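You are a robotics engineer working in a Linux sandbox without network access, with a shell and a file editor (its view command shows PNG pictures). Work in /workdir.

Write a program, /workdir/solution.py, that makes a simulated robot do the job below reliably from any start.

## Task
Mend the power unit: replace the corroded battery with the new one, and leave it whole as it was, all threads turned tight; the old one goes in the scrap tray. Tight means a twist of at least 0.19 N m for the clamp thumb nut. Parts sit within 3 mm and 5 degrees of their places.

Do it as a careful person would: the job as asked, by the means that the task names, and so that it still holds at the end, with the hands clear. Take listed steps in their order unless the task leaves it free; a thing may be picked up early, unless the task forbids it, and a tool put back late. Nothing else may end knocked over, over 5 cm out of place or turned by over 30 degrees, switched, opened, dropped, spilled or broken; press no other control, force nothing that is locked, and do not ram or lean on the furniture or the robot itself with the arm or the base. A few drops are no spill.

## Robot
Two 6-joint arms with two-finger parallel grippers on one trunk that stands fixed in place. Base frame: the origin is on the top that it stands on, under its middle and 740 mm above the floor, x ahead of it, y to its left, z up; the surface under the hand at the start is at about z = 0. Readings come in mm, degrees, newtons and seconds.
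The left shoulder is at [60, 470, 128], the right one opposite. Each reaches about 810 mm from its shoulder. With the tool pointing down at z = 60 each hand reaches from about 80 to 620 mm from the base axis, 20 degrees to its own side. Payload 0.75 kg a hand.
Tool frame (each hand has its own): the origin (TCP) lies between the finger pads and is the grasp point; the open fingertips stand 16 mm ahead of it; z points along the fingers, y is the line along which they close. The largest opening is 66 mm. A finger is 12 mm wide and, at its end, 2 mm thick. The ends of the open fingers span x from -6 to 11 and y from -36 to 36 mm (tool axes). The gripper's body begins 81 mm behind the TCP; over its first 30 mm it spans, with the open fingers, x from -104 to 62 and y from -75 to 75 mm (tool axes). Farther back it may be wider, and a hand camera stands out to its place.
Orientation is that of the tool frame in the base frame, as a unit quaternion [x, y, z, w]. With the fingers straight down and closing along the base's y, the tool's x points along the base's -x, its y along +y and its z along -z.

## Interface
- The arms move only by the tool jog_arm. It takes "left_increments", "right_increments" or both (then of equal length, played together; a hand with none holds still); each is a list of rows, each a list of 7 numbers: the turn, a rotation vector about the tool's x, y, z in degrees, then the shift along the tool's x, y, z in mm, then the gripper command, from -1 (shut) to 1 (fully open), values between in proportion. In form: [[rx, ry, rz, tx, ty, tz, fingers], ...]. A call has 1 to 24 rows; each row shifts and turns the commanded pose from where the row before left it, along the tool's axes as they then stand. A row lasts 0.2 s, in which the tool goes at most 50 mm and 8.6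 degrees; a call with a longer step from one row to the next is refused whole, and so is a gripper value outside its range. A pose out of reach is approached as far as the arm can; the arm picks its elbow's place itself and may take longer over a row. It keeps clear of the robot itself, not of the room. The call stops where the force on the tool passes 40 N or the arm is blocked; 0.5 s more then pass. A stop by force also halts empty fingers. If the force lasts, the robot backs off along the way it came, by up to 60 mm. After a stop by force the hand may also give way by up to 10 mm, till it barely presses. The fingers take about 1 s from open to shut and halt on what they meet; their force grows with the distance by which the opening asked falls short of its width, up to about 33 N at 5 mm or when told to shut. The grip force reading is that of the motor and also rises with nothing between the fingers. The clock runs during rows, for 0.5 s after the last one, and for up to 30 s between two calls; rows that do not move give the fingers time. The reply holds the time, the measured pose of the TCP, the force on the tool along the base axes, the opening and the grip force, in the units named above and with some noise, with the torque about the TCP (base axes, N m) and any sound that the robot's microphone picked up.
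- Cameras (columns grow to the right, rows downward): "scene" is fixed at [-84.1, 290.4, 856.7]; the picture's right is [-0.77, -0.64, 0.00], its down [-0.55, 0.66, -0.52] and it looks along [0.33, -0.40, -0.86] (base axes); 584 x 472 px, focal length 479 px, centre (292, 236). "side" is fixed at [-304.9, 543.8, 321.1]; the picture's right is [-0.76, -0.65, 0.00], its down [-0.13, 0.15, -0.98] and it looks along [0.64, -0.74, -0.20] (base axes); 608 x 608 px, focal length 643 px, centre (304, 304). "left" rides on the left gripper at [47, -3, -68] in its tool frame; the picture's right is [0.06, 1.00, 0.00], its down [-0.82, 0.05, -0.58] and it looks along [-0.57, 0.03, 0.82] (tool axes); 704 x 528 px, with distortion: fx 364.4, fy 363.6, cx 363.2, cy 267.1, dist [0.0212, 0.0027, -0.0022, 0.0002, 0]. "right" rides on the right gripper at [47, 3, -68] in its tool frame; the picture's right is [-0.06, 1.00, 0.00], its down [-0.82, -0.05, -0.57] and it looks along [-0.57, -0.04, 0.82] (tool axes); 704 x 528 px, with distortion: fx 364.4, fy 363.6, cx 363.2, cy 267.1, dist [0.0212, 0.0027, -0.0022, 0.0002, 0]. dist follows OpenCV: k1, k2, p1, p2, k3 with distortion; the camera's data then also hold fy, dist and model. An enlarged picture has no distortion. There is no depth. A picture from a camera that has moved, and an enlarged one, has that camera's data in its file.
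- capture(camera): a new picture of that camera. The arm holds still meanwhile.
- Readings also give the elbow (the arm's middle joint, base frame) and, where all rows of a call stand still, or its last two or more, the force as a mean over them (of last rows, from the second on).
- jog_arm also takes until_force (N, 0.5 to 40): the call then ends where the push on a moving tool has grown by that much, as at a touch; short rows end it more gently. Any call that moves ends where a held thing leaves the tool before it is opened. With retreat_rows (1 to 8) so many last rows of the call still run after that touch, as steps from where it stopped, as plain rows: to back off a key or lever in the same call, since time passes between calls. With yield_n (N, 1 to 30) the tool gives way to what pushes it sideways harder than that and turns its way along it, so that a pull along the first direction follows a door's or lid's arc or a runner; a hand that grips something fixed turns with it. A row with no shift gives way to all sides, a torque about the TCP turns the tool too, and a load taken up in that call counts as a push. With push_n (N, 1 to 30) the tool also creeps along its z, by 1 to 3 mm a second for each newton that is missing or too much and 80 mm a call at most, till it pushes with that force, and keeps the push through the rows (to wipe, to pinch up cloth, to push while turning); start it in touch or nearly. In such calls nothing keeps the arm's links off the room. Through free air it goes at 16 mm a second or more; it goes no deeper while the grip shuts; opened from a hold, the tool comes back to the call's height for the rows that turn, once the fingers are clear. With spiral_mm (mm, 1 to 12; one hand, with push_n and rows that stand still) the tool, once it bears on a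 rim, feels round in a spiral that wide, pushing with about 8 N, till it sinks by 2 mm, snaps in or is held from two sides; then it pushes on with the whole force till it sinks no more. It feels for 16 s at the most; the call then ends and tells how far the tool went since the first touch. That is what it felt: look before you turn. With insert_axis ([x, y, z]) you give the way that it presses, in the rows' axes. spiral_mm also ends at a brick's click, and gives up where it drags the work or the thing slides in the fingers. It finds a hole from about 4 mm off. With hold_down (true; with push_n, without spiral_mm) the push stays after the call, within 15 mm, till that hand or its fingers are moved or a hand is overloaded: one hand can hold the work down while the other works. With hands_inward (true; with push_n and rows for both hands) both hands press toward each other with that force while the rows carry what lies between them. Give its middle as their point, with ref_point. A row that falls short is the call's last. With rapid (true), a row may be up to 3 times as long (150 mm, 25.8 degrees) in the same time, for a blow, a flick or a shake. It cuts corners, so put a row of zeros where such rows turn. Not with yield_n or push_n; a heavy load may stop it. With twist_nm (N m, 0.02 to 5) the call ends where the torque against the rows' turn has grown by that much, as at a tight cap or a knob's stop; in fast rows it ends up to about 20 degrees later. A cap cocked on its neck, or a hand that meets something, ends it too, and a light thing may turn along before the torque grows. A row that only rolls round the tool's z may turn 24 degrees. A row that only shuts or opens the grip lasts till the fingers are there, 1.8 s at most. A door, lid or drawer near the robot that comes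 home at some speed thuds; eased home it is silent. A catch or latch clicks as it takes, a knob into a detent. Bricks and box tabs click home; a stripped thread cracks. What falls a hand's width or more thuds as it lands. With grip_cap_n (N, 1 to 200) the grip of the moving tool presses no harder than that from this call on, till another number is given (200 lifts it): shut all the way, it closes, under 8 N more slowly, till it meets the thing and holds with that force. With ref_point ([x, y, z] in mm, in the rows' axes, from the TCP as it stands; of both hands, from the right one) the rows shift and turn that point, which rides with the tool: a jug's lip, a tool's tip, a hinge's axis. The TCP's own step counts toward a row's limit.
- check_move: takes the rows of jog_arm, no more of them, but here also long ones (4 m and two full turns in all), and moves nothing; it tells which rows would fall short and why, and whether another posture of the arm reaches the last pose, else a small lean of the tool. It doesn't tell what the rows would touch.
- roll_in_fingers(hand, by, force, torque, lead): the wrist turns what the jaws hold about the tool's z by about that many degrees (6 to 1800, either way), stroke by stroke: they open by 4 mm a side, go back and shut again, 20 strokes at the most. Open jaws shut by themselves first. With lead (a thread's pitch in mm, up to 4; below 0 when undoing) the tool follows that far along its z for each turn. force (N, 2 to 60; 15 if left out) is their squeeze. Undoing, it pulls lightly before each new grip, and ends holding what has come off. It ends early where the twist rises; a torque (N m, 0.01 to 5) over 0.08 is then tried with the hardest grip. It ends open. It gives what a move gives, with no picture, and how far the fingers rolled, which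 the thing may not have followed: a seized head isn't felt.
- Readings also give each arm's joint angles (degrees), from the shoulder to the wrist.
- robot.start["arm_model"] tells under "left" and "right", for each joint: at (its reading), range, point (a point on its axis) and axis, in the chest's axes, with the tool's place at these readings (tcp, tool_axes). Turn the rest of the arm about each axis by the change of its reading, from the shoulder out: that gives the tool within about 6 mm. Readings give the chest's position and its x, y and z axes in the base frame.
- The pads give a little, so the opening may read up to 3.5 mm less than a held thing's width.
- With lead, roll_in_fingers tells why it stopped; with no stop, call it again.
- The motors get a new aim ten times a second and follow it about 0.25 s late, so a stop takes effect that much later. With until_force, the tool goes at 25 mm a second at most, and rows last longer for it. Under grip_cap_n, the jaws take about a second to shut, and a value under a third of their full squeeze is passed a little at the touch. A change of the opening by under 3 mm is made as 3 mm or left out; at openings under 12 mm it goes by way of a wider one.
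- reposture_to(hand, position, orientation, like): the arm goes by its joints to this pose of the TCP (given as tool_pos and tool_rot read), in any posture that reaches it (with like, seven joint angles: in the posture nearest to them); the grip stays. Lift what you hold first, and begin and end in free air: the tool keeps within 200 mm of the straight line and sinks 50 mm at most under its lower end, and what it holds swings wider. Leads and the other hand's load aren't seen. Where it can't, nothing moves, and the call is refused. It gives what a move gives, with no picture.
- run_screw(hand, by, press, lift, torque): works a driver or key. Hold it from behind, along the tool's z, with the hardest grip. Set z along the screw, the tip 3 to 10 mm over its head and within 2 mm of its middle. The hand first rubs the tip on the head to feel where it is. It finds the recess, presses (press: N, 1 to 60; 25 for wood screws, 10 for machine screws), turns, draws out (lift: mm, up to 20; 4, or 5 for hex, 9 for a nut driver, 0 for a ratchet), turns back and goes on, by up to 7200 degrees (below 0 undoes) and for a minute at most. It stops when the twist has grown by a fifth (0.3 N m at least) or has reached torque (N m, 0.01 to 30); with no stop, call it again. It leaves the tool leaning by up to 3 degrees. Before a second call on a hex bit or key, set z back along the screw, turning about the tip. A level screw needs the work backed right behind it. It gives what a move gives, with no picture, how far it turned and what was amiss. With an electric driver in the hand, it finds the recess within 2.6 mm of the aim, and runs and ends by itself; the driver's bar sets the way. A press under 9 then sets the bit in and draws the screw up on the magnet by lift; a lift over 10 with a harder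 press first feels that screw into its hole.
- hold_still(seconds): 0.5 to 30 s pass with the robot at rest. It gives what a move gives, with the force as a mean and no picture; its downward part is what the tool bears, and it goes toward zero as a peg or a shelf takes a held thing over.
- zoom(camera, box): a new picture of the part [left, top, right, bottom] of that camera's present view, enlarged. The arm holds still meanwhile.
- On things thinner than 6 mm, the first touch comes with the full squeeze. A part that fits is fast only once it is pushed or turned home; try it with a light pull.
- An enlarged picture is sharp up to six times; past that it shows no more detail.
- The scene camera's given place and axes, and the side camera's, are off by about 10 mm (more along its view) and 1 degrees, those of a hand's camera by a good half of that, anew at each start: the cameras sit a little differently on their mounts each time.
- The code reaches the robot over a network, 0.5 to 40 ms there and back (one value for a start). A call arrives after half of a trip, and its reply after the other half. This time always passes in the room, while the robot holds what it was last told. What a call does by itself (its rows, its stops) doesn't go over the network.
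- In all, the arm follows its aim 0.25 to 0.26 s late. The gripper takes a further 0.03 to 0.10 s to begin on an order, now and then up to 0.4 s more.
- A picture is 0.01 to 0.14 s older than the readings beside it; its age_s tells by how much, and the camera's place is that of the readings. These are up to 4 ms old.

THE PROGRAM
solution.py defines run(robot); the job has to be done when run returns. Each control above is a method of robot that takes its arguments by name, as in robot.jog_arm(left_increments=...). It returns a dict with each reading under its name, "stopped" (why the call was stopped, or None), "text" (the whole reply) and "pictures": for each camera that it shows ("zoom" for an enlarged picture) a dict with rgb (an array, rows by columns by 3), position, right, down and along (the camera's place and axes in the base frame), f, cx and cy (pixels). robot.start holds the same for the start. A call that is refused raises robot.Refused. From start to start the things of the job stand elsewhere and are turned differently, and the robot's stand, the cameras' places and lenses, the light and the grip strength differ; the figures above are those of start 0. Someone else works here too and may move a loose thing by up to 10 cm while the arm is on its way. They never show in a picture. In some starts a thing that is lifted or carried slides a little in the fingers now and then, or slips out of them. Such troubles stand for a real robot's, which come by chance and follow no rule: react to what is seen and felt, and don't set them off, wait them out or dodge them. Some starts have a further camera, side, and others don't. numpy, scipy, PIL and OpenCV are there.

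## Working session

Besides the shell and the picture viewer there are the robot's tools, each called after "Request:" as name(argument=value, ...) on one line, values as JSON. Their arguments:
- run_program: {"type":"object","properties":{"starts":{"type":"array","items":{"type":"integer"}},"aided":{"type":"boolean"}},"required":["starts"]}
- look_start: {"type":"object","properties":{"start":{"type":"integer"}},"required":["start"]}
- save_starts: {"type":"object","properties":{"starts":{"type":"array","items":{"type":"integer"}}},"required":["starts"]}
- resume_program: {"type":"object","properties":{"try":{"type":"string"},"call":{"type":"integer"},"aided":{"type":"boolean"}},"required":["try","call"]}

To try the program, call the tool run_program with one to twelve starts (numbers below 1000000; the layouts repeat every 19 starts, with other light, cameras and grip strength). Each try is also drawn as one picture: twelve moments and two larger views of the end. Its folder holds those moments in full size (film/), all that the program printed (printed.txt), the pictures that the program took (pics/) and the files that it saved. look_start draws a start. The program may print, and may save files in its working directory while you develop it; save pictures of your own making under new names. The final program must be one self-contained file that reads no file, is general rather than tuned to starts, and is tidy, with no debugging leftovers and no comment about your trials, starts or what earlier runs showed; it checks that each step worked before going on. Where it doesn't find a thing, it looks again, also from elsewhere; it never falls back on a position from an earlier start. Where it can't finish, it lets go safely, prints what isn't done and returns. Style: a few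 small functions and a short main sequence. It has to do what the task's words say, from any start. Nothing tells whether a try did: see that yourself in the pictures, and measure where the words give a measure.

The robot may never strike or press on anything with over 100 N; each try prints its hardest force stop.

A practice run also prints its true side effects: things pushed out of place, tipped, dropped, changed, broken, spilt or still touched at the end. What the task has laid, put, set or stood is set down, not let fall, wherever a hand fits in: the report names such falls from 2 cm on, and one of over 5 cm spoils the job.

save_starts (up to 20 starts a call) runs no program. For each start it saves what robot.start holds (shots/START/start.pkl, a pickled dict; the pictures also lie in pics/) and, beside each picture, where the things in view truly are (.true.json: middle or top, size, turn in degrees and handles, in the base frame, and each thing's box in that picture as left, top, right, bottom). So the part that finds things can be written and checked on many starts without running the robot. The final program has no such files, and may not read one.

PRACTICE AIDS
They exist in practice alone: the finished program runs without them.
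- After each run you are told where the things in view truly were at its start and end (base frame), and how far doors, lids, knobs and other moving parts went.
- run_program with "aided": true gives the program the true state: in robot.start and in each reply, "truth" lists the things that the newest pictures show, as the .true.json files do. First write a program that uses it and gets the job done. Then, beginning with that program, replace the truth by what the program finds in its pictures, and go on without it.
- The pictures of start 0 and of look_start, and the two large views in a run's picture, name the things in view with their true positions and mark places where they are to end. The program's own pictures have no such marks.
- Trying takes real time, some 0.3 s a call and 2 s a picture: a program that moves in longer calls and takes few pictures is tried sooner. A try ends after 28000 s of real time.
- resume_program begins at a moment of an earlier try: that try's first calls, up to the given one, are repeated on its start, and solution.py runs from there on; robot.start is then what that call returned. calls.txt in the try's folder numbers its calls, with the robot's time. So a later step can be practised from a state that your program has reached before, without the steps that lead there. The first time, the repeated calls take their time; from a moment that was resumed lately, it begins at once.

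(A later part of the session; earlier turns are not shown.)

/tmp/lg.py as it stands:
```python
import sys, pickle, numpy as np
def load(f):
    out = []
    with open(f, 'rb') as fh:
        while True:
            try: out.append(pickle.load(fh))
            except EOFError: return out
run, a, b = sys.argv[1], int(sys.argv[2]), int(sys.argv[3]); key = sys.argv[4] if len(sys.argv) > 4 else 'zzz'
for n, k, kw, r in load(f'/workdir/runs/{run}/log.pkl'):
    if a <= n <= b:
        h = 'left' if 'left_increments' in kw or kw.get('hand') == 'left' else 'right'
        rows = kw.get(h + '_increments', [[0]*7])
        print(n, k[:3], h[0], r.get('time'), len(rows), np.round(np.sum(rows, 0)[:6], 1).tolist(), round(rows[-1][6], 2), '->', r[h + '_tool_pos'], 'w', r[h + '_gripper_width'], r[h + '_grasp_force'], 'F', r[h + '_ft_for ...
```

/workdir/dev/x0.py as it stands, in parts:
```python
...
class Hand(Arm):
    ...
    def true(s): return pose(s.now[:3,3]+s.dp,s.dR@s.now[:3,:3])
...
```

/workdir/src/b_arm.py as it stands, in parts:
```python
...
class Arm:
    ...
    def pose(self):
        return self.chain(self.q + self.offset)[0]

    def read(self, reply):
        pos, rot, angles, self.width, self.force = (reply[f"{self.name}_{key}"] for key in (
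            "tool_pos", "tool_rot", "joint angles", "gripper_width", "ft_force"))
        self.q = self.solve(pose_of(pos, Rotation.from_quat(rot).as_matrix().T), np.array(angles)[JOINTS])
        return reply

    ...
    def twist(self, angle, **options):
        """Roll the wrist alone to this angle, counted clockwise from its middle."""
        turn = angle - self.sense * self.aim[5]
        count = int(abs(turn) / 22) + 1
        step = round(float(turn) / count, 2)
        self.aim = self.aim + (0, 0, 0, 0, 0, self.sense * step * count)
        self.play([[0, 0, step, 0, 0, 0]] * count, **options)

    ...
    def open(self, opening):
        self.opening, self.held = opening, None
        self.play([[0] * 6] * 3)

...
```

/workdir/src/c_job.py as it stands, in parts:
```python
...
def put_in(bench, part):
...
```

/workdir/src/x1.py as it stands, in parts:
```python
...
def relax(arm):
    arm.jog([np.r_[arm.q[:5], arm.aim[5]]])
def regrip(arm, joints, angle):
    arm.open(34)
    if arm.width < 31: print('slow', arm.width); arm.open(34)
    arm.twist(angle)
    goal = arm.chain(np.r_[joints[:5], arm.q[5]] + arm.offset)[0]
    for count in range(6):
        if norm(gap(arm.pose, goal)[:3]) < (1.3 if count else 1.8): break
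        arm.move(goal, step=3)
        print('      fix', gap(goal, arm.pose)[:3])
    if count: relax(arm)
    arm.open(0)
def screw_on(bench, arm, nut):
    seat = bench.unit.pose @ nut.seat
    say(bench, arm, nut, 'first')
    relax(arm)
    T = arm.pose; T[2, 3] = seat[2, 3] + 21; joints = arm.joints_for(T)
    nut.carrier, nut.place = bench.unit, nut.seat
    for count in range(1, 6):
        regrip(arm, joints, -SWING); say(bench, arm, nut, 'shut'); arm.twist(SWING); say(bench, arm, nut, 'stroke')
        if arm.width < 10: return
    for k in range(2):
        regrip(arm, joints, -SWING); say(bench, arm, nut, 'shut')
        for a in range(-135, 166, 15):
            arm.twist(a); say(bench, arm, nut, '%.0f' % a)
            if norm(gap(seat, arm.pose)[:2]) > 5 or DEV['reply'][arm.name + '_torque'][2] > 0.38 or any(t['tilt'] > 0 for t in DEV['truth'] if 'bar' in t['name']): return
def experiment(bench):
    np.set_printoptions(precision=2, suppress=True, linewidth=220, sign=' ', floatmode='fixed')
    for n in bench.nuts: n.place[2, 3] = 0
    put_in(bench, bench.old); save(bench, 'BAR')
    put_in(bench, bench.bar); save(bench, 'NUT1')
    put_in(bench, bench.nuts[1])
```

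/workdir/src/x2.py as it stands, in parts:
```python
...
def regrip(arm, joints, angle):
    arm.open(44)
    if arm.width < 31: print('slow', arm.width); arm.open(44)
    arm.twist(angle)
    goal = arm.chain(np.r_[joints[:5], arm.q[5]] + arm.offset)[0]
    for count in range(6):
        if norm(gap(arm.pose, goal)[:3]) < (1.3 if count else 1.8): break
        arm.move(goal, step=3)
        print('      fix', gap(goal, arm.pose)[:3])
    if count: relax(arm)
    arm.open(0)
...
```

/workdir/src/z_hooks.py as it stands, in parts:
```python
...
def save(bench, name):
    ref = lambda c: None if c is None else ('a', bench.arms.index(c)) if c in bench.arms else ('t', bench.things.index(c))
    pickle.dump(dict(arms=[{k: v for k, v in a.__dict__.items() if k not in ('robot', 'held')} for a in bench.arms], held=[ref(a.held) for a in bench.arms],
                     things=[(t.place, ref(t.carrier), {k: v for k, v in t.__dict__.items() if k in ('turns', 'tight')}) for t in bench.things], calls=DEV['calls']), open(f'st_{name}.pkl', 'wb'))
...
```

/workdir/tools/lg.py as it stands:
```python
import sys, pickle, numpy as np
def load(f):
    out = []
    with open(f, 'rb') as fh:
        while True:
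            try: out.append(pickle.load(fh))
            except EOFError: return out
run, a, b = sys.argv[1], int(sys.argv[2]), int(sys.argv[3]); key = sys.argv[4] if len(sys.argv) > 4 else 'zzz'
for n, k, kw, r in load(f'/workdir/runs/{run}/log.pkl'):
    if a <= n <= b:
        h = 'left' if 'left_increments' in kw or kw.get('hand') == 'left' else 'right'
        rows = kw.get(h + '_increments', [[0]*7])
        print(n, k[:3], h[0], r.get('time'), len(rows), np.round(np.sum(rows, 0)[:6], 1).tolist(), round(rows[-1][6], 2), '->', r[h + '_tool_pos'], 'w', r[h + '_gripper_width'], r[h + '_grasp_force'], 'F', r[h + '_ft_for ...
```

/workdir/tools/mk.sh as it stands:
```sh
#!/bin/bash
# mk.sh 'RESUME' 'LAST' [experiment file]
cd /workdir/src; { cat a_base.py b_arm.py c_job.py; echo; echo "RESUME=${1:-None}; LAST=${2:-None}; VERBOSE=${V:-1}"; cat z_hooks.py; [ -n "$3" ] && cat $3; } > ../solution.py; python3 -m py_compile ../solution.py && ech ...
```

```bash
cd /workdir; python3 - <<'EOF'
s = open('src/x1.py').read()
s = s.replace("    put_in(bench, bench.old); save(bench, 'BAR')\n", "")
s = s.replace("arm.open(34)", "arm.open(44)")
s = s.replace("T = arm.pose; T[2, 3] = seat[2, 3] + 21;", "T = arm.pose; T[:3, 3] = seat[:3, 3] + (0, 0, 21);")
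s = s.replace("    arm.twist(angle)\n    goal = arm.chain", "    goal = arm.chain").replace("    if count: relax(arm)\n", "    if count: relax(arm)\n    arm.twist(angle)\n")
s = s.replace(" or any(t['tilt'] > 0 for", " or any(t['tilt'] > 1 for")
open('src/x1.py', 'w').write(s)
EOF
cat src/x1.py | sed -n 6,20p; tools/mk.sh '("043_start0","BAR")' None x1.py
```

```text
def regrip(arm, joints, angle):
    arm.open(44)
    if arm.width < 31: print('slow', arm.width); arm.open(44)
    goal = arm.chain(np.r_[joints[:5], arm.q[5]] + arm.offset)[0]
    for count in range(6):
        if norm(gap(arm.pose, goal)[:3]) < (1.3 if count else 1.8): break
        arm.move(goal, step=3)
        print('      fix', gap(goal, arm.pose)[:3])
    if count: relax(arm)
    arm.twist(angle)
    arm.open(0)
def screw_on(bench, arm, nut):
    seat = bench.unit.pose @ nut.seat
    say(bench, arm, nut, 'first')
    relax(arm)
built
```

Request:
resume_program(try="043_start0", call=354, aided=true)

```text
start 0: the program ran to its end; ended at 702 s after 175 calls; force stops 0; side effects: pu nut0 is still touched; picture: runs/049_start0/film.png
truly, at the start (base frame, mm): new battery middle [218.0, 176.0, 28.0], turned 94.0 degrees; battery clamp bar middle [213.0, -80.0, 64.0], turned -90.0 degrees; clamp thumb nut middle [213.0, -12.0, 75.0], turned -90.0 degrees; clamp thumb nut middle [213.0, -148.0, 75.0], turned -90.0 degrees; battery connector middle [242.0, -80.0, 72.0], turned -90.0 degrees; corroded battery middle [213.0, -80.0, 35.0], turned -90.0 degrees; scrap tray top [251.0, -340.0, 4.0], turned -90.0 degrees; lock power unit middle [241.0, -50.0, 39.0], turned -90.0 degrees; leaflet middle [501.0, -3.0, 133.0], turned -98.0 degrees; scrap tray middle [251.0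, -340.0, 15.0], turned -90.0 degrees
truly, at the end (base frame, mm): new battery middle [212.0, -78.0, 35.0], turned -91.0 degrees; battery clamp bar middle [212.0, -78.0, 65.0], turned -91.0 degrees; clamp thumb nut middle [212.0, -11.0, 75.0], turned 165.0 degrees; clamp thumb nut middle [143.0, -246.0, 6.0], turned -124.0 degrees; battery connector middle [131.0, -173.0, 13.0], turned -89.0 degrees; corroded battery middle [252.0, -342.0, 32.0], turned -90.0 degrees; scrap tray top [251.0, -340.0, 4.0], turned -90.0 degrees; lock power unit middle [239.0, -49.0, 39.0], turned -91.0 degrees; scrap tray middle [251.0, -340.0, 15.0], turned -90.0 degrees; leaflet middle [501.0, -3.0, 133.0], turned -98.0 degrees
.83  0.55 -1.81]
      fix [-0.70 -0.13 -1.32]
      fix [-0.59 -0.23 -1.04]
shut  494 [  0.90   0.00  19.50] w 23.3 T 0.01 [(15.0, 71.0), (-124.0, 0.0)] [([59.0, 69.0], 0)]
stroke 495 [ 0.70 -0.20 19.00] w 22.9 T 0.01 [(49.0, 70.0), (-124.0, 0.0)] [([59.0, 69.0], 0)]
      fix [ 0.62 -0.09 -1.68]
      fix [-0.58  0.97  0.82]
      fix [-0.58  0.88  1.12]
      fix [ 0.25 -1.48  1.14]
      fix [ 0.23 -0.40 -0.77]
shut  504 [  0.70   1.20  18.00] w 23.3 T 0.01 [(50.0, 70.0), (-124.0, 0.0)] [([59.0, 69.0], 0)]
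stroke 505 [-1.10  2.70 17.90] w 22.9 T 0.06 [(86.0, 70.0), (-124.0, 0.0)] [([59.0, 69.0], 0)]
      fix [-0.47  2.04 -2.63]
      fix [ 0.16  0.39  0.69]
shut  511 [ 0.00 -1.40 25.40] w 22.9 T 0.03 [(86.0, 70.0), (-124.0, 0.0)] [([59.0, 69.0], 0)]
-135  512 [-1.30 -1.10 25.60] w 22.9 T 0.03 [(57.0, 69.0), (-124.0, 0.0)] [([59.0, 69.0], 0)]
-120  513 [-1.80 -0.80 25.60] w 22.9 T 0.06 [(42.0, 69.0), (-124.0, 0.0)] [([59.0, 69.0], 0)]
-105  514 [-2.20 -0.30 25.50] w 22.9 T 0.07 [(27.0, 69.0), (-124.0, 0.0)] [([59.0, 69.0], 0)]
-90   515 [-2.40  0.20 25.40] w 22.9 T 0.05 [(12.0, 69.0), (-124.0, 0.0)] [([59.0, 69.0], 0)]
-75   516 [-2.40  0.90 25.20] w 22.9 T 0.05 [(-3.0, 69.0), (-124.0, 0.0)] [([59.0, 69.0], 0)]
-60   517 [-2.40  1.70 25.10] w 22.9 T 0.05 [(-18.0, 69.0), (-124.0, 0.0)] [([59.0, 69.0], 0)]
-45   518 [-2.20  2.20 25.10] w 22.9 T 0.08 [(-33.0, 69.0), (-124.0, 0.0)] [([59.0, 69.0], 0)]
-30   519 [-1.70  2.70 25.00] w 22.9 T 0.03 [(-47.0, 69.0), (-124.0, 0.0)] [([59.0, 69.0], 0)]
-15   520 [-1.10  3.10 25.00] w 22.9 T 0.06 [(-62.0, 69.0), (-124.0, 0.0)] [([59.0, 69.0], 0)]
0     521 [-0.60  3.10 25.00] w 22.9 T 0.06 [(-76.0, 69.0), (-124.0, 0.0)] [([59.0, 69.0], 0)]
15    522 [  0.10   3.50  25.00] w 22.9 T 0.07 [(-91.0, 69.0), (-124.0, 0.0)] [([59.0, 69.0], 0)]
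30    523 [  0.80   3.20  24.60] w 22.9 T 0.01 [(-106.0, 69.0), (-124.0, 0.0)] [([59.0, 69.0], 0)]
45    524 [  1.30   2.90  24.60] w 22.9 T 0.04 [(-121.0, 69.0), (-124.0, 0.0)] [([59.0, 70.0], 0)]
60    525 [  1.90   2.70  24.80] w 22.9 T 0.01 [(-135.0, 69.0), (-124.0, 0.0)] [([59.0, 71.0], 1)]
75    526 [  2.30   2.30  24.80] w 22.9 T 0.06 [(-151.0, 69.0), (-124.0, 0.0)] [([58.0, 72.0], 1)]
90    527 [  2.40   1.70  24.90] w 22.9 T 0.05 [(-165.0, 69.0), (-124.0, 0.0)] [([58.0, 72.0], 1)]
105   528 [  2.40   1.30  24.70] w 22.9 T 0.06 [(-180.0, 69.0), (-124.0, 0.0)] [([58.0, 72.0], 1)]
120   529 [  2.30   0.80  24.70] w 22.9 T 0.18 [(165.0, 69.0), (-124.0, 0.0)] [([58.0, 73.0], 2)]
```

```bash
cd /workdir; cat runs/049_start0/printed.txt | grep "dipped\|lower\|seated\|#.*jog\|slow\|first\|stroke" | cut -c1-200
```

```text
dipped False [-1.41  0.27 12.80 -0.20  0.12  0.02]
   lower [-0.08  1.35 -0.88  1.37 -0.52 -0.06] F [-2.1, -4.4, 24.3]
seated [ 0.09  1.80 -0.85  1.37 -0.52 -0.06]
dipped True [ 0.86 -0.82  6.02  0.24 -0.18  0.11]
first 457 [ 1.20 -0.70 23.60] w 22.9 T 0.01 [(-93.0, 74.0), (-124.0, 0.0)] [([59.0, 69.0], 0)]
stroke 468 [ 0.70 -0.10 23.30] w 22.9 T 0.04 [(-58.0, 73.0), (-124.0, 0.0)] [([59.0, 69.0], 0)]
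stroke 476 [  0.20   0.70  18.00] w 22.9 T 0.02 [(-23.0, 72.0), (-124.0, 0.0)] [([59.0, 69.0], 0)]
stroke 486 [  0.30   0.50  18.60] w 22.9 T 0.02 [(14.0, 71.0), (-124.0, 0.0)] [([59.0, 69.0], 0)]
stroke 495 [ 0.70 -0.20 19.00] w 22.9 T 0.01 [(49.0, 70.0), (-124.0, 0.0)] [([59.0, 69.0], 0)]
stroke 505 [-1.10  2.70 17.90] w 22.9 T 0.06 [(86.0, 70.0), (-124.0, 0.0)] [([59.0, 69.0], 0)]
```

```bash
cd /workdir; cut -c1-200 runs/029_start0/printed.txt | head -40; cat > /tmp/nz2.py <<'EOF'
import sys; sys.argv += ['0','0']
exec(open('/workdir/tools/lg.py').read().split('run, a, b')[0])
last=None
for n, k, kw, r in load(f'/workdir/runs/{sys.argv[1]}/log.pkl'):
    t=[(t['yaw'], t['foot_top_z'], t['tilt']) for t in r.get('truth', []) if ('nut' in t['name'] and 60<t['foot_top_z'][0]<80) or 'bar' in t['name'] or 'new' in t['name']]
    h = 'left' if 'left_increments' in kw or kw.get('hand') == 'left' else 'right'
    rows = kw.get(h + '_increments', [[0]*7])
    if t!=last and t: print(n, k[:4], h[0], np.round(np.sum(rows, 0)[[2,5]], 1), t, r[h+'_ft_force'][2], r[h+'_torque'][2], r[h+'_gripper_width'])
    last=t
EOF
cp /tmp/nz2.py tools/nz.py; echo; python3 tools/nz.py 029_start0 | head -40; echo;  python3 tools/nz.py 030_start0 | head -50
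```

```text
full    [ 0.91 -0.08 17.72] w 22.9 lag -0.09 F [0.3, -2.6, 0.2] [0.09, -0.17, 0.0] [213 -12  76]y85t0 [ 143
100     [  1.52   0.01  17.43] w 23.3 lag -0.36 F [2.0, -6.1, 0.1] [0.09, -0.01, 0.05] [213 -12  75]y-13t0 [ 14
110     [ 1.42 -0.09 17.43] w 23.3 lag -0.64 F [1.6, -6.2, -0.9] [0.05, -0.05, 0.06] [213 -12  75]y-23t0 [ 14
120     [ 1.22 -0.09 17.42] w 22.9 lag -0.68 F [0.9, -2.7, 0.7] [-0.16, -0.1, 0.03] [213 -12  75]y-32t0 [ 14
130     [ 1.22 -0.09 17.43] w 22.9 lag -0.35 F [0.6, -3.3, 0.2] [-0.14, 0.02, 0.0] [213 -12  75]y-41t0 [ 14
140     [ 1.12 -0.10 17.34] w 22.9 lag -0.43 F [1.2, -4.1, -0.4] [0.0, -0.07, 0.03] [213 -12  75]y-51t0 [ 14
150     [ 1.13 -0.09 17.32] w 22.9 lag -0.44 F [1.2, -5.8, 0.3] [0.03, -0.11, 0.05] [213 -12  75]y-61t0 [ 14
160     [ 1.13 -0.09 17.32] w 22.9 lag -0.38 F [0.7, -5.9, -0.2] [0.07, -0.08, 0.05] [213 -12  75]y-71t0 [ 14
170     [ 1.03 -0.09 17.41] w 22.9 lag -0.24 F [-0.5, 0.6, -0.6] [-0.15, -0.12, 0.04] [213 -12  75]y-81t0 [ 14
180     [ 1.02 -0.08 17.41] w 22.9 lag -0.59 F [0.3, -0.1, 0.0] [-0.04, -0.27, 0.01] [213 -12  75]y-91t0 [ 14
190     [ 1.02 -0.09 17.42] w 22.9 lag -0.38 F [-0.8, -0.2, 0.2] [-0.08, -0.28, 0.04] [213 -12  75]y-100t0 [ 1
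200     [  1.02   0.02  17.40] w 22.9 lag -0.72 F [-0.2, -4.4, 0.4] [0.06, -0.27, 0.03] [213 -12  75]y-110t0 [ 1
210     [  1.01   0.01  17.42] w 22.9 lag -0.50 F [0.1, -1.8, 0.2] [-0.12, -0.31, 0.03] [213 -12  75]y-120t0 [ 1
220     [  1.01   0.01  17.43] w 22.9 lag -0.62 F [0.1, -1.8, -0.8] [-0.08, -0.24, 0.03] [213 -12  75]y-130t0 [ 1
230     [  1.02   0.01  17.41] w 22.9 lag -0.37 F [0.9, -0.7, 0.6] [-0.13, -0.25, 0.05] [213 -12  75]y-140t0 [ 1
240     [  1.02   0.03  17.30] w 22.9 lag -0.38 F [0.4, -1.1, 0.4] [-0.15, -0.29, -0.02] [213 -12  75]y-150t0 [ 1
250     [  1.02   0.02  17.31] w 22.9 lag -0.52 F [-0.3, -0.2, 0.3] [-0.22, -0.2, 0.05] [213 -12  75]y-160t0 [ 1
260     [  1.02   0.01  17.32] w 22.9 lag -0.50 F [1.4, -7.3, 1.8] [0.06, -0.15, 0.03] [213 -12  75]y-170t0 [ 1
270     [  1.02   0.01  17.32] w 22.9 lag -0.27 F [-0.5, -0.3, 0.4] [-0.3, -0.14, 0.06] [213 -12  75]y-179t0 [ 1
280     [  1.02   0.01  17.32] w 22.9 lag -0.61 F [0.8, 0.5, -0.6] [-0.27, -0.16, 0.01] [213 -12  75]y170t0 [ 14
290     [ 1.01 -0.00 17.34] w 22.9 lag -0.39 F [-0.9, -0.7, -0.2] [-0.08, -0.17, 0.05] [213 -12  75]y161t0 [ 14
300     [  1.01   0.01  17.23] w 22.9 lag -0.55 F [-0.1, -0.5, -0.2] [-0.09, -0.17, 0.03] [213 -12  75]y150t0 [ 14
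310     [ 0.91 -0.00 17.04] w 22.9 lag -0.43 F [0.2, 0.9, -0.8] [-0.11, -0.17, 0.02] [213 -12  75]y141t0 [ 14
320     [  0.92   0.00  17.03] w 22.9 lag -0.72 F [0.3, -0.1, 0.4] [-0.12, -0.17, 0.02] [213 -12  75]y130t0 [ 14
330     [ 0.91 -0.00 17.05] w 22.9 lag -0.79 F [-0.3, -0.1, 0.5] [-0.02, -0.24, 0.01] [213 -12  75]y121t0 [ 14

395 jog_ l [0. 0.] [(-91.0, [7.0, 62.0], 0), (-90.0, [59.0, 69.0], 0), (50.0, [70.0, 82.0], 0)] -0.3 0.03 33.7
398 jog_ l [330.   0.] [(-91.0, [7.0, 62.0], 0), (-90.0, [59.0, 69.0], 0), (85.0, [70.0, 82.0], 0)] 0.2 0.0 22.9
402 jog_ l [100.1   0. ] [(-91.0, [7.0, 62.0], 0), (-90.0, [59.0, 69.0], 0), (-13.0, [69.0, 81.0], 0)] 0.1 0.05 23.3
403 jog_ l [10.  0.] [(-91.0, [7.0, 62.0], 0), (-90.0, [59.0, 69.0], 0), (-23.0, [69.0, 81.0], 0)] -0.9 0.06 23.3
404 jog_ l [10.  0.] [(-91.0, [7.0, 62.0], 0), (-90.0, [59.0, 69.0], 0), (-32.0, [69.0, 81.0], 0)] 0.7 0.03 22.9
405 jog_ l [10.  0.] [(-91.0, [7.0, 62.0], 0), (-90.0, [59.0, 69.0], 0), (-41.0, [69.0, 81.0], 0)] 0.2 0.0 22.9
406 jog_ l [10.  0.] [(-91.0, [7.0, 62.0], 0), (-90.0, [59.0, 69.0], 0), (-51.0, [69.0, 81.0], 0)] -0.4 0.03 22.9
407 jog_ l [10.  0.] [(-91.0, [7.0, 62.0], 0), (-90.0, [59.0, 69.0], 0), (-61.0, [69.0, 81.0], 0)] 0.3 0.05 22.9
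408 jog_ l [10.  0.] [(-91.0, [7.0, 62.0], 0), (-90.0, [59.0, 69.0], 0), (-71.0, [69.0, 81.0], 0)] -0.2 0.05 22.9
409 jog_ l [10.  0.] [(-91.0, [7.0, 62.0], 0), (-90.0, [59.0, 69.0], 0), (-81.0, [69.0, 81.0], 0)] -0.6 0.04 22.9
410 jog_ l [10.  0.] [(-91.0, [7.0, 62.0], 0), (-90.0, [59.0, 69.0], 0), (-91.0, [69.0, 81.0], 0)] 0.0 0.01 22.9
411 jog_ l [10.  0.] [(-91.0, [7.0, 62.0], 0), (-90.0, [59.0, 69.0], 0), (-100.0, [69.0, 81.0], 0)] 0.2 0.04 22.9
412 jog_ l [10.  0.] [(-91.0, [7.0, 62.0], 0), (-90.0, [59.0, 69.0], 0), (-110.0, [69.0, 81.0], 0)] 0.4 0.03 22.9
413 jog_ l [10.  0.] [(-91.0, [7.0, 62.0], 0), (-90.0, [59.0, 70.0], 0), (-120.0, [69.0, 81.0], 0)] 0.2 0.03 22.9
414 jog_ l [10.  0.] [(-91.0, [7.0, 62.0], 0), (-90.0, [59.0, 70.0], 1), (-130.0, [69.0, 81.0], 0)] -0.8 0.03 22.9
415 jog_ l [10.  0.] [(-91.0, [7.0, 62.0], 0), (-90.0, [59.0, 71.0], 1), (-140.0, [69.0, 81.0], 0)] 0.6 0.05 22.9
416 jog_ l [10.  0.] [(-91.0, [7.0, 62.0], 0), (-90.0, [58.0, 71.0], 1), (-150.0, [69.0, 81.0], 0)] 0.4 -0.02 22.9
417 jog_ l [10.  0.] [(-91.0, [7.0, 62.0], 0), (-90.0, [58.0, 72.0], 1), (-160.0, [69.0, 81.0], 0)] 0.3 0.05 22.9
418 jog_ l [10.  0.] [(-91.0, [7.0, 62.0], 0), (-90.0, [58.0, 72.0], 2), (-170.0, [69.0, 81.0], 0)] 1.8 0.03 22.9
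419 jog_ l [10.  0.] [(-91.0, [7.0, 62.0], 0), (-90.0, [58.0, 73.0], 2), (-179.0, [69.0, 81.0], 0)] 0.4 0.06 22.9
420 jog_ l [10.  0.] [(-91.0, [7.0, 62.0], 0), (-90.0, [58.0, 74.0], 2), (170.0, [69.0, 81.0], 0)] -0.6 0.01 22.9
421 jog_ l [10.  0.] [(-91.0, [7.0, 62.0], 0), (-90.0, [58.0, 74.0], 2), (161.0, [69.0, 81.0], 0)] -0.2 0.05 22.9
422 jog_ l [10.  0.] [(-91.0, [7.0, 62.0], 0), (-90.0, [58.0, 74.0], 2), (150.0, [69.0, 81.0], 0)] -0.2 0.03 22.9
423 jog_ l [10.  0.] [(-91.0, [7.0, 62.0], 0), (-90.0, [58.0, 75.0], 3), (141.0, [69.0, 81.0], 0)] -0.8 0.02 22.9
424 jog_ l [10.  0.] [(-91.0, [7.0, 62.0], 0), (-90.0, [57.0, 76.0], 3), (130.0, [69.0, 81.0], 0)] 0.4 0.02 22.9
425 jog_ l [10.  0.] [(-91.0, [7.0, 62.0], 0), (-90.0, [57.0, 76.0], 3), (121.0, [69.0, 81.0], 0)] 0.5 0.01 22.9

563 jog_ r [0. 0.] [(-91.0, [7.0, 62.0], 0), (-90.0, [59.0, 69.0], 0), (-97.0, [69.0, 81.0], 0), (180.0, [70.0, 82.0], 0)] -0.2 0.04 34.0
565 jog_ r [0. 0.] [(-91.0, [7.0, 62.0], 0), (-90.0, [59.0, 69.0], 0), (-97.0, [69.0, 81.0], 0), (-180.0, [70.0, 82.0], 0)] 0.6 -0.03 23.7
566 jog_ r [15.  0.] [(-91.0, [7.0, 62.0], 0), (-90.0, [59.0, 69.0], 0), (-97.0, [69.0, 81.0], 0), (166.0, [70.0, 82.0], 0)] 0.1 0.0 23.7
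567 jog_ r [15.  0.] [(-91.0, [7.0, 62.0], 0), (-90.0, [59.0, 69.0], 0), (-97.0, [69.0, 81.0], 0), (151.0, [70.0, 82.0], 0)] 0.4 -0.01 23.7
568 jog_ r [15.  0.] [(-91.0, [7.0, 62.0], 0), (-90.0, [59.0, 69.0], 0), (-97.0, [69.0, 81.0], 0), (136.0, [70.0, 82.0], 0)] -0.4 -0.01 23.7
569 jog_ r [15.  0.] [(-91.0, [7.0, 62.0], 0), (-90.0, [59.0, 69.0], 0), (-97.0, [69.0, 81.0], 0), (121.0, [70.0, 82.0], 0)] -0.3 0.04 23.7
570 jog_ r [15.  0.] [(-91.0, [7.0, 62.0], 0), (-90.0, [59.0, 69.0], 0), (-97.0, [69.0, 81.0], 0), (106.0, [70.0, 82.0], 0)] 0.2 -0.01 23.7
571 jog_ r [15.  0.] [(-91.0, [7.0, 62.0], 0), (-90.0, [59.0, 69.0], 0), (-97.0, [69.0, 81.0], 0), (91.0, [70.0, 82.0], 0)] 0.8 0.04 23.7
572 jog_ r [15.  0.] [(-91.0, [7.0, 62.0], 0), (-90.0, [59.0, 69.0], 0), (-97.0, [69.0, 81.0], 0), (76.0, [70.0, 82.0], 0)] 3.6 0.04 23.7
573 jog_ r [15.  0.] [(-91.0, [7.0, 62.0], 0), (-90.0, [59.0, 69.0], 0), (-97.0, [69.0, 81.0], 0), (61.0, [70.0, 82.0], 0)] 4.1 0.04 23.7
574 jog_ r [15.  0.] [(-91.0, [7.0, 62.0], 0), (-90.0, [59.0, 69.0], 0), (-97.0, [69.0, 81.0], 0), (46.0, [70.0, 82.0], 0)] 2.5 0.07 23.7
575 jog_ r [15.  0.] [(-91.0, [7.0, 62.0], 0), (-90.0, [59.0, 69.0], 0), (-97.0, [69.0, 81.0], 0), (31.0, [70.0, 82.0], 0)] 2.7 0.04 23.7
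576 jog_ r [15.  0.] [(-91.0, [7.0, 62.0], 0), (-90.0, [59.0, 69.0], 0), (-97.0, [69.0, 81.0], 0), (16.0, [70.0, 82.0], 0)] 0.5 0.02 23.7
577 jog_ r [15.  0.] [(-91.0, [7.0, 62.0], 0), (-90.0, [59.0, 69.0], 0), (-97.0, [69.0, 81.0], 0), (1.0, [70.0, 82.0], 0)] 0.1 0.07 23.7
578 jog_ r [15.  0.] [(-91.0, [7.0, 62.0], 0), (-90.0, [59.0, 69.0], 0), (-97.0, [69.0, 81.0], 0), (-14.0, [70.0, 82.0], 0)] 0.0 0.07 23.7
579 jog_ r [15.  0.] [(-91.0, [7.0, 62.0], 0), (-90.0, [59.0, 69.0], 0), (-97.0, [69.0, 81.0], 0), (-29.0, [70.0, 82.0], 0)] 1.4 0.04 23.7
580 jog_ r [15.  0.] [(-91.0, [7.0, 62.0], 0), (-90.0, [59.0, 69.0], 0), (-97.0, [69.0, 81.0], 0), (-44.0, [70.0, 82.0], 0)] 1.1 0.03 23.7
581 jog_ r [15.  0.] [(-91.0, [7.0, 62.0], 0), (-90.0, [59.0, 69.0], 0), (-97.0, [69.0, 81.0], 0), (-59.0, [70.0, 82.0], 0)] 2.0 0.07 23.7
582 jog_ r [15.  0.] [(-91.0, [7.0, 62.0], 0), (-90.0, [59.0, 69.0], 0), (-97.0, [69.0, 81.0], 0), (-74.0, [70.0, 82.0], 0)] 0.5 0.03 23.7
583 jog_ r [15.  0.] [(-91.0, [7.0, 62.0], 0), (-90.0, [59.0, 69.0], 0), (-97.0, [69.0, 81.0], 0), (-89.0, [70.0, 82.0], 0)] -0.1 -0.03 23.7
584 jog_ r [15.  0.] [(-91.0, [7.0, 62.0], 0), (-90.0, [59.0, 69.0], 0), (-97.0, [69.0, 81.0], 0), (-104.0, [70.0, 82.0], 0)] 0.1 0.04 23.7
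585 jog_ r [15.  0.] [(-91.0, [7.0, 62.0], 0), (-90.0, [59.0, 69.0], 0), (-97.0, [69.0, 81.0], 0), (-118.0, [70.0, 82.0], 0)] -3.0 0.04 23.7
586 jog_ r [15.  0.] [(-91.0, [7.0, 62.0], 0), (-90.0, [59.0, 69.0], 0), (-97.0, [69.0, 81.0], 0), (-133.0, [70.0, 82.0], 0)] -1.3 0.07 23.7
587 jog_ r [15.  0.] [(-91.0, [7.0, 62.0], 0), (-90.0, [59.0, 69.0], 0), (-97.0, [69.0, 81.0], 0), (-149.0, [69.0, 81.0], 0)] 0.2 0.04 23.7
590 jog_ r [0. 0.] [(-91.0, [7.0, 62.0], 0), (-90.0, [59.0, 69.0], 0), (-97.0, [69.0, 81.0], 0), (-148.0, [69.0, 81.0], 0)] 0.4 -0.04 23.7
591 jog_ r [15.  0.] [(-91.0, [7.0, 62.0], 0), (-90.0, [59.0, 69.0], 0), (-97.0, [69.0, 81.0], 0), (-163.0, [69.0, 81.0], 0)] -0.6 0.07 23.7
592 jog_ r [15.  0.] [(-91.0, [7.0, 62.0], 0), (-90.0, [59.0, 69.0], 0), (-97.0, [69.0, 81.0], 0), (-178.0, [69.0, 81.0], 0)] 0.3 0.0 23.7
593 jog_ r [15.  0.] [(-91.0, [7.0, 62.0], 0), (-90.0, [59.0, 69.0], 0), (-97.0, [69.0, 81.0], 0), (167.0, [69.0, 81.0], 0)] -0.3 0.01 23.7
594 jog_ r [15.  0.] [(-91.0, [7.0, 62.0], 0), (-90.0, [59.0, 69.0], 0), (-97.0, [69.0, 81.0], 0), (152.0, [69.0, 81.0], 0)] -0.2 -0.02 23.7
595 jog_ r [15.  0.] [(-91.0, [7.0, 62.0], 0), (-90.0, [59.0, 69.0], 0), (-97.0, [69.0, 81.0], 0), (137.0, [69.0, 81.0], 0)] 1.5 0.03 23.7
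596 jog_ r [15.  0.] [(-91.0, [7.0, 62.0], 0), (-90.0, [59.0, 69.0], 0), (-97.0, [69.0, 81.0], 0), (122.0, [69.0, 81.0], 0)] -0.5 0.02 23.7
597 jog_ r [15.  0.] [(-91.0, [7.0, 62.0], 0), (-90.0, [59.0, 69.0], 0), (-97.0, [69.0, 81.0], 0), (107.0, [69.0, 81.0], 0)] 1.4 0.07 23.7
598 jog_ r [15.  0.] [(-91.0, [7.0, 62.0], 0), (-90.0, [59.0, 69.0], 0), (-97.0, [69.0, 81.0], 0), (92.0, [69.0, 81.0], 0)] 1.8 0.03 23.7
599 jog_ r [15.  0.] [(-91.0, [7.0, 62.0], 0), (-90.0, [59.0, 69.0], 0), (-97.0, [69.0, 81.0], 0), (77.0, [69.0, 81.0], 0)] 1.3 0.01 23.7
600 jog_ r [15.  0.] [(-91.0, [7.0, 62.0], 0), (-90.0, [59.0, 69.0], 0), (-97.0, [69.0, 81.0], 0), (62.0, [69.0, 81.0], 0)] 0.3 0.02 23.7
601 jog_ r [15.  0.] [(-91.0, [7.0, 62.0], 0), (-90.0, [59.0, 69.0], 0), (-97.0, [69.0, 81.0], 0), (47.0, [69.0, 81.0], 0)] -0.4 0.0 23.7
602 jog_ r [15.  0.] [(-91.0, [7.0, 62.0], 0), (-90.0, [59.0, 69.0], 0), (-97.0, [69.0, 81.0], 0), (33.0, [69.0, 81.0], 0)] -0.6 0.11 23.7
603 jog_ r [15.  0.] [(-91.0, [7.0, 62.0], 0), (-90.0, [59.0, 69.0], 0), (-97.0, [69.0, 81.0], 0), (18.0, [69.0, 81.0], 0)] -0.6 0.12 23.7
604 jog_ r [15.  0.] [(-91.0, [7.0, 62.0], 0), (-90.0, [59.0, 69.0], 0), (-97.0, [69.0, 81.0], 0), (3.0, [69.0, 81.0], 0)] 0.9 0.2 23.7
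605 jog_ r [15.  0.] [(-91.0, [7.0, 62.0], 0), (-90.0, [59.0, 69.0], 0), (-97.0, [69.0, 81.0], 0), (-12.0, [69.0, 81.0], 0)] 0.1 0.24 23.7
606 jog_ r [15.  0.] [(-91.0, [7.0, 62.0], 0), (-90.0, [59.0, 69.0], 0), (-97.0, [69.0, 81.0], 0), (-24.0, [69.0, 81.0], 0)] 0.0 0.06 23.7
607 jog_ r [15.  0.] [(-91.0, [7.0, 62.0], 0), (-90.0, [59.0, 69.0], 0), (-96.0, [69.0, 81.0], 0), (-31.0, [69.0, 81.0], 0)] 3.2 0.04 23.3
610 jog_ r [15.  0.] [(-90.0, [7.0, 62.0], 0), (-90.0, [59.0, 69.0], 0), (-96.0, [69.0, 81.0], 0), (-31.0, [69.0, 81.0], 0)] -2.8 0.38 21.8
615 jog_ r [165.   0.] [(-91.0, [7.0, 62.0], 0), (-90.0, [59.0, 69.0], 0), (-97.0, [69.0, 81.0], 0), (-31.0, [69.0, 81.0], 0)] -1.6 -0.31 20.7
```

```bash
cd /workdir; python3 -c "
import json,glob
for f in sorted(glob.glob('shots/0/pics/*scene*.true.json')+glob.glob('shots/0/*scene*.true.json')):
    for t in json.load(open(f)): print(t)
" | cut -c1-330; cp src/x1.py src/x2.py; python3 - <<'EOF'
s = open('/workdir/src/x2.py').read()
s = s.replace("    put_in(bench, bench.bar)", "    bench.new.seat = bench.new.seat @ pose(turn=(0, 0, 180)); put_in(bench, bench.new); save(bench, 'BAR')\n    put_in(bench, bench.bar)")
s = s.replace("    if count: relax(arm)\n", "")
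open('/workdir/src/x2.py', 'w').write(s)
EOF
tools/mk.sh '("024_start0","NEW")' None x2.py
```

```text
time_s
things
built
```

Request:
resume_program(try="024_start0", call=294, aided=true)

```text
start 0: the program ran to its end; ended at 720 s after 238 calls; force stops 0; side effects: pu nut0 is still touched; picture: runs/050_start0/film.png
truly, at the start (base frame, mm): new battery middle [218.0, 176.0, 28.0], turned 94.0 degrees; battery clamp bar middle [213.0, -80.0, 64.0], turned -90.0 degrees; clamp thumb nut middle [213.0, -12.0, 75.0], turned -90.0 degrees; clamp thumb nut middle [213.0, -148.0, 75.0], turned -90.0 degrees; battery connector middle [242.0, -80.0, 72.0], turned -90.0 degrees; corroded battery middle [213.0, -80.0, 35.0], turned -90.0 degrees; scrap tray top [251.0, -340.0, 4.0], turned -90.0 degrees; lock power unit middle [241.0, -50.0, 39.0], turned -90.0 degrees; leaflet middle [501.0, -3.0, 133.0], turned -98.0 degrees; scrap tray middle [251.0, -340.0, 15.0], turned -90.0 degrees
truly, at the end (base frame, mm): new battery middle [211.0, -77.0, 35.0], turned 89.0 degrees; battery clamp bar middle [211.0, -77.0, 65.0], turned -91.0 degrees; clamp thumb nut middle [212.0, -10.0, 75.0], turned 167.0 degrees; clamp thumb nut middle [143.0, -246.0, 6.0], turned -124.0 degrees; battery connector middle [131.0, -173.0, 13.0], turned -89.0 degrees; corroded battery middle [252.0, -342.0, 32.0], turned -90.0 degrees; scrap tray top [251.0, -340.0, 4.0], turned -90.0 degrees; lock power unit middle [239.0, -49.0, 39.0], turned -91.0 degrees; leaflet middle [501.0, -3.0, 133.0], turned -98.0 degrees; scrap tray middle [251.0, -340.0, 15.0], turned -90.0 degrees
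 -0.70  1.40]
shut  499 [-0.20  0.40 21.00] w 22.9 T 0.01 [(-21.0, 72.0), (-124.0, 0.0)] [([59.0, 69.0], 0)]
stroke 500 [-0.00  0.20 20.70] w 22.9 T 0.0 [(14.0, 71.0), (-124.0, 0.0)] [([59.0, 69.0], 0)]
shut  503 [-0.20 -0.30 20.30] w 22.9 T -0.01 [(14.0, 71.0), (-124.0, 0.0)] [([59.0, 69.0], 0)]
stroke 504 [ 0.60 -0.40 19.70] w 22.9 T 0.01 [(49.0, 70.0), (-124.0, 0.0)] [([59.0, 69.0], 0)]
shut  507 [-0.20 -0.00 19.50] w 23.3 T -0.02 [(49.0, 70.0), (-124.0, 0.0)] [([59.0, 69.0], 0)]
stroke 508 [ 0.60 -0.40 18.90] w 22.9 T 0.02 [(85.0, 70.0), (-124.0, 0.0)] [([59.0, 69.0], 0)]
      fix [-1.22 -0.01 -1.91]
      fix [-1.24  0.29 -1.10]
      fix [-0.25  0.22 -0.40]
shut  514 [-0.40 -0.80 22.80] w 22.9 T 0.03 [(86.0, 70.0), (-124.0, 0.0)] [([59.0, 69.0], 0)]
-135  515 [-1.30 -0.90 22.70] w 22.9 T 0.04 [(57.0, 69.0), (-124.0, 0.0)] [([59.0, 69.0], 0)]
-120  516 [-1.80 -0.70 22.80] w 22.9 T 0.03 [(43.0, 69.0), (-124.0, 0.0)] [([59.0, 69.0], 0)]
-105  517 [-2.30 -0.20 22.90] w 22.9 T 0.04 [(28.0, 69.0), (-124.0, 0.0)] [([59.0, 69.0], 0)]
-90   518 [-2.60  0.30 22.90] w 22.9 T 0.03 [(14.0, 69.0), (-124.0, 0.0)] [([59.0, 69.0], 0)]
-75   519 [-2.60  1.00 22.90] w 22.9 T 0.05 [(-1.0, 69.0), (-124.0, 0.0)] [([59.0, 69.0], 0)]
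-60   520 [-2.50  1.50 22.90] w 22.9 T 0.03 [(-16.0, 69.0), (-124.0, 0.0)] [([59.0, 69.0], 0)]
-45   521 [-2.10  2.10 22.70] w 22.9 T 0.04 [(-31.0, 69.0), (-124.0, 0.0)] [([59.0, 69.0], 0)]
-30   522 [-1.80  2.60 22.70] w 22.9 T 0.01 [(-46.0, 69.0), (-124.0, 0.0)] [([59.0, 69.0], 0)]
-15   523 [-1.40  3.20 22.80] w 22.9 T 0.01 [(-61.0, 69.0), (-124.0, 0.0)] [([59.0, 69.0], 0)]
0     524 [-0.50  3.20 22.60] w 22.9 T 0.04 [(-75.0, 69.0), (-124.0, 0.0)] [([59.0, 69.0], 0)]
15    525 [-0.40  3.50 22.40] w 22.9 T -0.01 [(-90.0, 69.0), (-124.0, 0.0)] [([59.0, 69.0], 0)]
30    526 [  0.50   3.30  22.60] w 22.9 T 0.06 [(-105.0, 69.0), (-124.0, 0.0)] [([59.0, 69.0], 0)]
45    527 [  1.10   2.80  22.60] w 22.9 T 0.04 [(-120.0, 69.0), (-124.0, 0.0)] [([59.0, 70.0], 0)]
60    528 [  1.50   2.40  22.60] w 22.9 T 0.05 [(-135.0, 69.0), (-124.0, 0.0)] [([59.0, 71.0], 1)]
75    529 [  1.90   2.10  22.90] w 22.9 T 0.03 [(-150.0, 69.0), (-124.0, 0.0)] [([58.0, 71.0], 1)]
90    530 [  2.00   1.70  22.70] w 22.9 T 0.06 [(-164.0, 69.0), (-124.0, 0.0)] [([58.0, 72.0], 1)]
105   531 [  1.90   1.40  22.80] w 22.9 T 0.12 [(-179.0, 69.0), (-124.0, 0.0)] [([58.0, 72.0], 1)]
120   532 [  1.90   0.70  22.80] w 22.9 T 0.14 [(167.0, 69.0), (-124.0, 0.0)] [([58.0, 73.0], 2)]
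```

```bash
cd /workdir; python3 - <<'EOF'
s = open('/workdir/src/x2.py').read()
s = s.replace("bench.new.seat = bench.new.seat @ pose(turn=(0, 0, 180)); put_in(bench, bench.new)", "bench.old.place[2, 3] = 4; put_in(bench, bench.old)")
open('/workdir/src/x2.py', 'w').write(s)
EOF
tools/mk.sh '("024_start0","NEW")' None x2.py; python3 -c "
import json,glob
for f in sorted(glob.glob('shots/0/pics/*scene*.true.json')+glob.glob('shots/0/*scene*.true.json')):
    for t in json.load(open(f))['things']: print(t)
" | cut -c1-330
```

```text
built
{'name': 'new battery', 'centre': [218.0, 176.0, 28.0], 'size': [97.0, 43.0, 55.0], 'yaw': 94.0, 'tilt': 0, 'foot_top_z': [0.0, 55.0], 'box': [160, 317, 221, 385]}
{'name': 'battery clamp bar', 'centre': [213.0, -80.0, 64.0], 'size': [164.0, 18.0, 10.0], 'yaw': -90.0, 'tilt': 0, 'foot_top_z': [59.0, 69.0], 'box': [256, 211, 320, 274]}
{'name': 'clamp thumb nut', 'centre': [213.0, -12.0, 75.0], 'size': [25.0, 24.0, 12.0], 'yaw': -90.0, 'tilt': 0, 'foot_top_z': [69.0, 81.0], 'box': [258, 255, 272, 270]}
{'name': 'clamp thumb nut', 'centre': [213.0, -148.0, 75.0], 'size': [25.0, 24.0, 12.0], 'yaw': -90.0, 'tilt': 0, 'foot_top_z': [69.0, 81.0], 'box': [305, 206, 318, 220]}
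{'name': 'battery connector', 'centre': [242.0, -80.0, 72.0], 'size': [92.0, 38.0, 26.0], 'yaw': -90.0, 'tilt': 0, 'foot_top_z': [59.0, 85.0], 'box': [253, 209, 300, 254]}
{'name': 'corroded battery', 'centre': [213.0, -80.0, 35.0], 'size': [97.0, 43.0, 55.0], 'yaw': -90.0, 'tilt': 0, 'foot_top_z': [7.0, 62.0], 'box': [264, 222, 314, 276]}
{'name': 'scrap tray', 'top': [251.0, -340.0, 4.0], 'size': [160.0, 110.0], 'yaw': -90.0}
{'name': 'lock power unit', 'centre': [241.0, -50.0, 39.0], 'size': [260.0, 150.0, 77.0], 'yaw': -90.0, 'tilt': 0, 'foot_top_z': [0.0, 77.0], 'box': [192, 191, 339, 331]}
{'name': 'leaflet', 'centre': [501.0, -3.0, 133.0], 'size': [420.0, 193.0, 265.0], 'yaw': -98.0, 'tilt': 0, 'foot_top_z': [0.0, 265.0], 'box': [0, 40, 264, 292]}
{'name': 'scrap tray', 'centre': [251.0, -340.0, 15.0], 'size': [170.0, 120.0, 30.0], 'yaw': -90.0, 'tilt': 0, 'foot_top_z': [0.0, 30.0], 'box': [305, 123, 396, 205]}
```

Request:
resume_program(try="024_start0", call=294, aided=true)

```text
start 0: the program ran to its end; ended at 720 s after 242 calls; force stops 0; side effects: pu nut0 is still touched; picture: runs/051_start0/film.png
truly, at the start (base frame, mm): new battery middle [218.0, 176.0, 28.0], turned 94.0 degrees; battery clamp bar middle [213.0, -80.0, 64.0], turned -90.0 degrees; clamp thumb nut middle [213.0, -12.0, 75.0], turned -90.0 degrees; clamp thumb nut middle [213.0, -148.0, 75.0], turned -90.0 degrees; battery connector middle [242.0, -80.0, 72.0], turned -90.0 degrees; corroded battery middle [213.0, -80.0, 35.0], turned -90.0 degrees; scrap tray top [251.0, -340.0, 4.0], turned -90.0 degrees; lock power unit middle [241.0, -50.0, 39.0], turned -90.0 degrees; leaflet middle [501.0, -3.0, 133.0], turned -98.0 degrees; scrap tray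 middle [251.0, -340.0, 15.0], turned -90.0 degrees
truly, at the end (base frame, mm): new battery middle [122.0, -67.0, 28.0], turned -90.0 degrees; battery clamp bar middle [211.0, -78.0, 64.0], turned -91.0 degrees; clamp thumb nut middle [212.0, -10.0, 75.0], turned -68.0 degrees; clamp thumb nut middle [143.0, -246.0, 6.0], turned -124.0 degrees; battery connector middle [131.0, -173.0, 13.0], turned -89.0 degrees; corroded battery middle [212.0, -78.0, 35.0], turned -91.0 degrees; scrap tray top [251.0, -340.0, 4.0], turned -90.0 degrees; lock power unit middle [239.0, -49.0, 39.0], turned -91.0 degrees; scrap tray middle [251.0, -340.0, 15.0], turned -90.0 degrees; leaflet middle [501.0, -3.0, 133.0], turned -98.0 degrees
     509 [-0.50  2.40 20.80] w 22.9 T 0.03 [(-76.0, 70.0), (-124.0, 0.0)] [([59.0, 69.0], 0)]
15    510 [-0.20  2.40 20.80] w 22.9 T 0.05 [(-91.0, 70.0), (-124.0, 0.0)] [([59.0, 69.0], 0)]
30    511 [  0.00   2.40  20.60] w 22.9 T 0.04 [(-106.0, 70.0), (-124.0, 0.0)] [([59.0, 69.0], 0)]
45    512 [  0.30   2.30  20.60] w 22.9 T 0.07 [(-121.0, 70.0), (-124.0, 0.0)] [([59.0, 69.0], 0)]
60    513 [  0.80   1.90  21.00] w 22.9 T 0.02 [(-136.0, 70.0), (-124.0, 0.0)] [([59.0, 69.0], 0)]
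75    514 [  1.10   1.60  20.90] w 22.9 T 0.08 [(-151.0, 70.0), (-124.0, 0.0)] [([59.0, 69.0], 0)]
90    515 [  1.20   1.50  20.60] w 22.9 T 0.04 [(-166.0, 70.0), (-124.0, 0.0)] [([59.0, 69.0], 0)]
105   516 [  1.20   1.20  20.60] w 22.9 T 0.0 [(179.0, 70.0), (-124.0, 0.0)] [([59.0, 69.0], 0)]
120   517 [  0.70   0.80  20.70] w 22.9 T 0.05 [(165.0, 70.0), (-124.0, 0.0)] [([59.0, 69.0], 0)]
135   518 [  0.50   0.60  20.60] w 22.9 T 0.04 [(150.0, 70.0), (-124.0, 0.0)] [([59.0, 69.0], 0)]
150   519 [  0.20   0.40  20.60] w 22.9 T 0.04 [(135.0, 69.0), (-124.0, 0.0)] [([59.0, 69.0], 0)]
165   520 [  0.30   0.20  20.40] w 22.9 T 0.04 [(120.0, 69.0), (-124.0, 0.0)] [([59.0, 69.0], 0)]
shut  523 [-0.30  0.50 22.20] w 23.3 T -0.03 [(120.0, 69.0), (-124.0, 0.0)] [([59.0, 69.0], 0)]
-135  524 [-1.10  0.30 22.20] w 22.9 T 0.03 [(92.0, 69.0), (-124.0, 0.0)] [([59.0, 69.0], 0)]
-120  525 [-1.50  0.30 22.30] w 22.9 T 0.03 [(79.0, 69.0), (-124.0, 0.0)] [([59.0, 69.0], 0)]
-105  526 [-1.60  0.70 22.00] w 22.9 T 0.02 [(64.0, 69.0), (-124.0, 0.0)] [([59.0, 69.0], 0)]
-90   527 [-1.80  1.00 22.00] w 22.9 T 0.04 [(49.0, 69.0), (-124.0, 0.0)] [([59.0, 69.0], 0)]
-75   528 [-1.90  1.30 22.30] w 22.9 T 0.02 [(34.0, 69.0), (-124.0, 0.0)] [([59.0, 69.0], 0)]
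-60   529 [-1.90  1.70 22.20] w 22.9 T 0.03 [(19.0, 69.0), (-124.0, 0.0)] [([59.0, 69.0], 0)]
-45   530 [-1.70  1.90 21.90] w 22.9 T 0.03 [(4.0, 69.0), (-124.0, 0.0)] [([59.0, 69.0], 0)]
-30   531 [-1.50  2.30 21.80] w 22.9 T -0.04 [(-11.0, 69.0), (-124.0, 0.0)] [([59.0, 69.0], 0)]
-15   532 [-1.00  2.70 21.90] w 22.9 T 0.06 [(-26.0, 69.0), (-124.0, 0.0)] [([59.0, 69.0], 0)]
0     533 [-0.60  2.80 21.90] w 22.9 T 0.08 [(-41.0, 69.0), (-124.0, 0.0)] [([59.0, 69.0], 0)]
15    534 [-0.30  2.70 21.80] w 22.9 T 0.17 [(-53.0, 69.0), (-124.0, 0.0)] [([59.0, 69.0], 0)]
30    535 [-0.20  2.30 21.70] w 22.9 T 0.32 [(-63.0, 69.0), (-124.0, 0.0)] [([59.0, 69.0], 0)]
45    536 [  0.20   2.50  21.90] w 23.7 T 0.45 [(-68.0, 69.0), (-124.0, 0.0)] [([59.0, 70.0], 0)]
```

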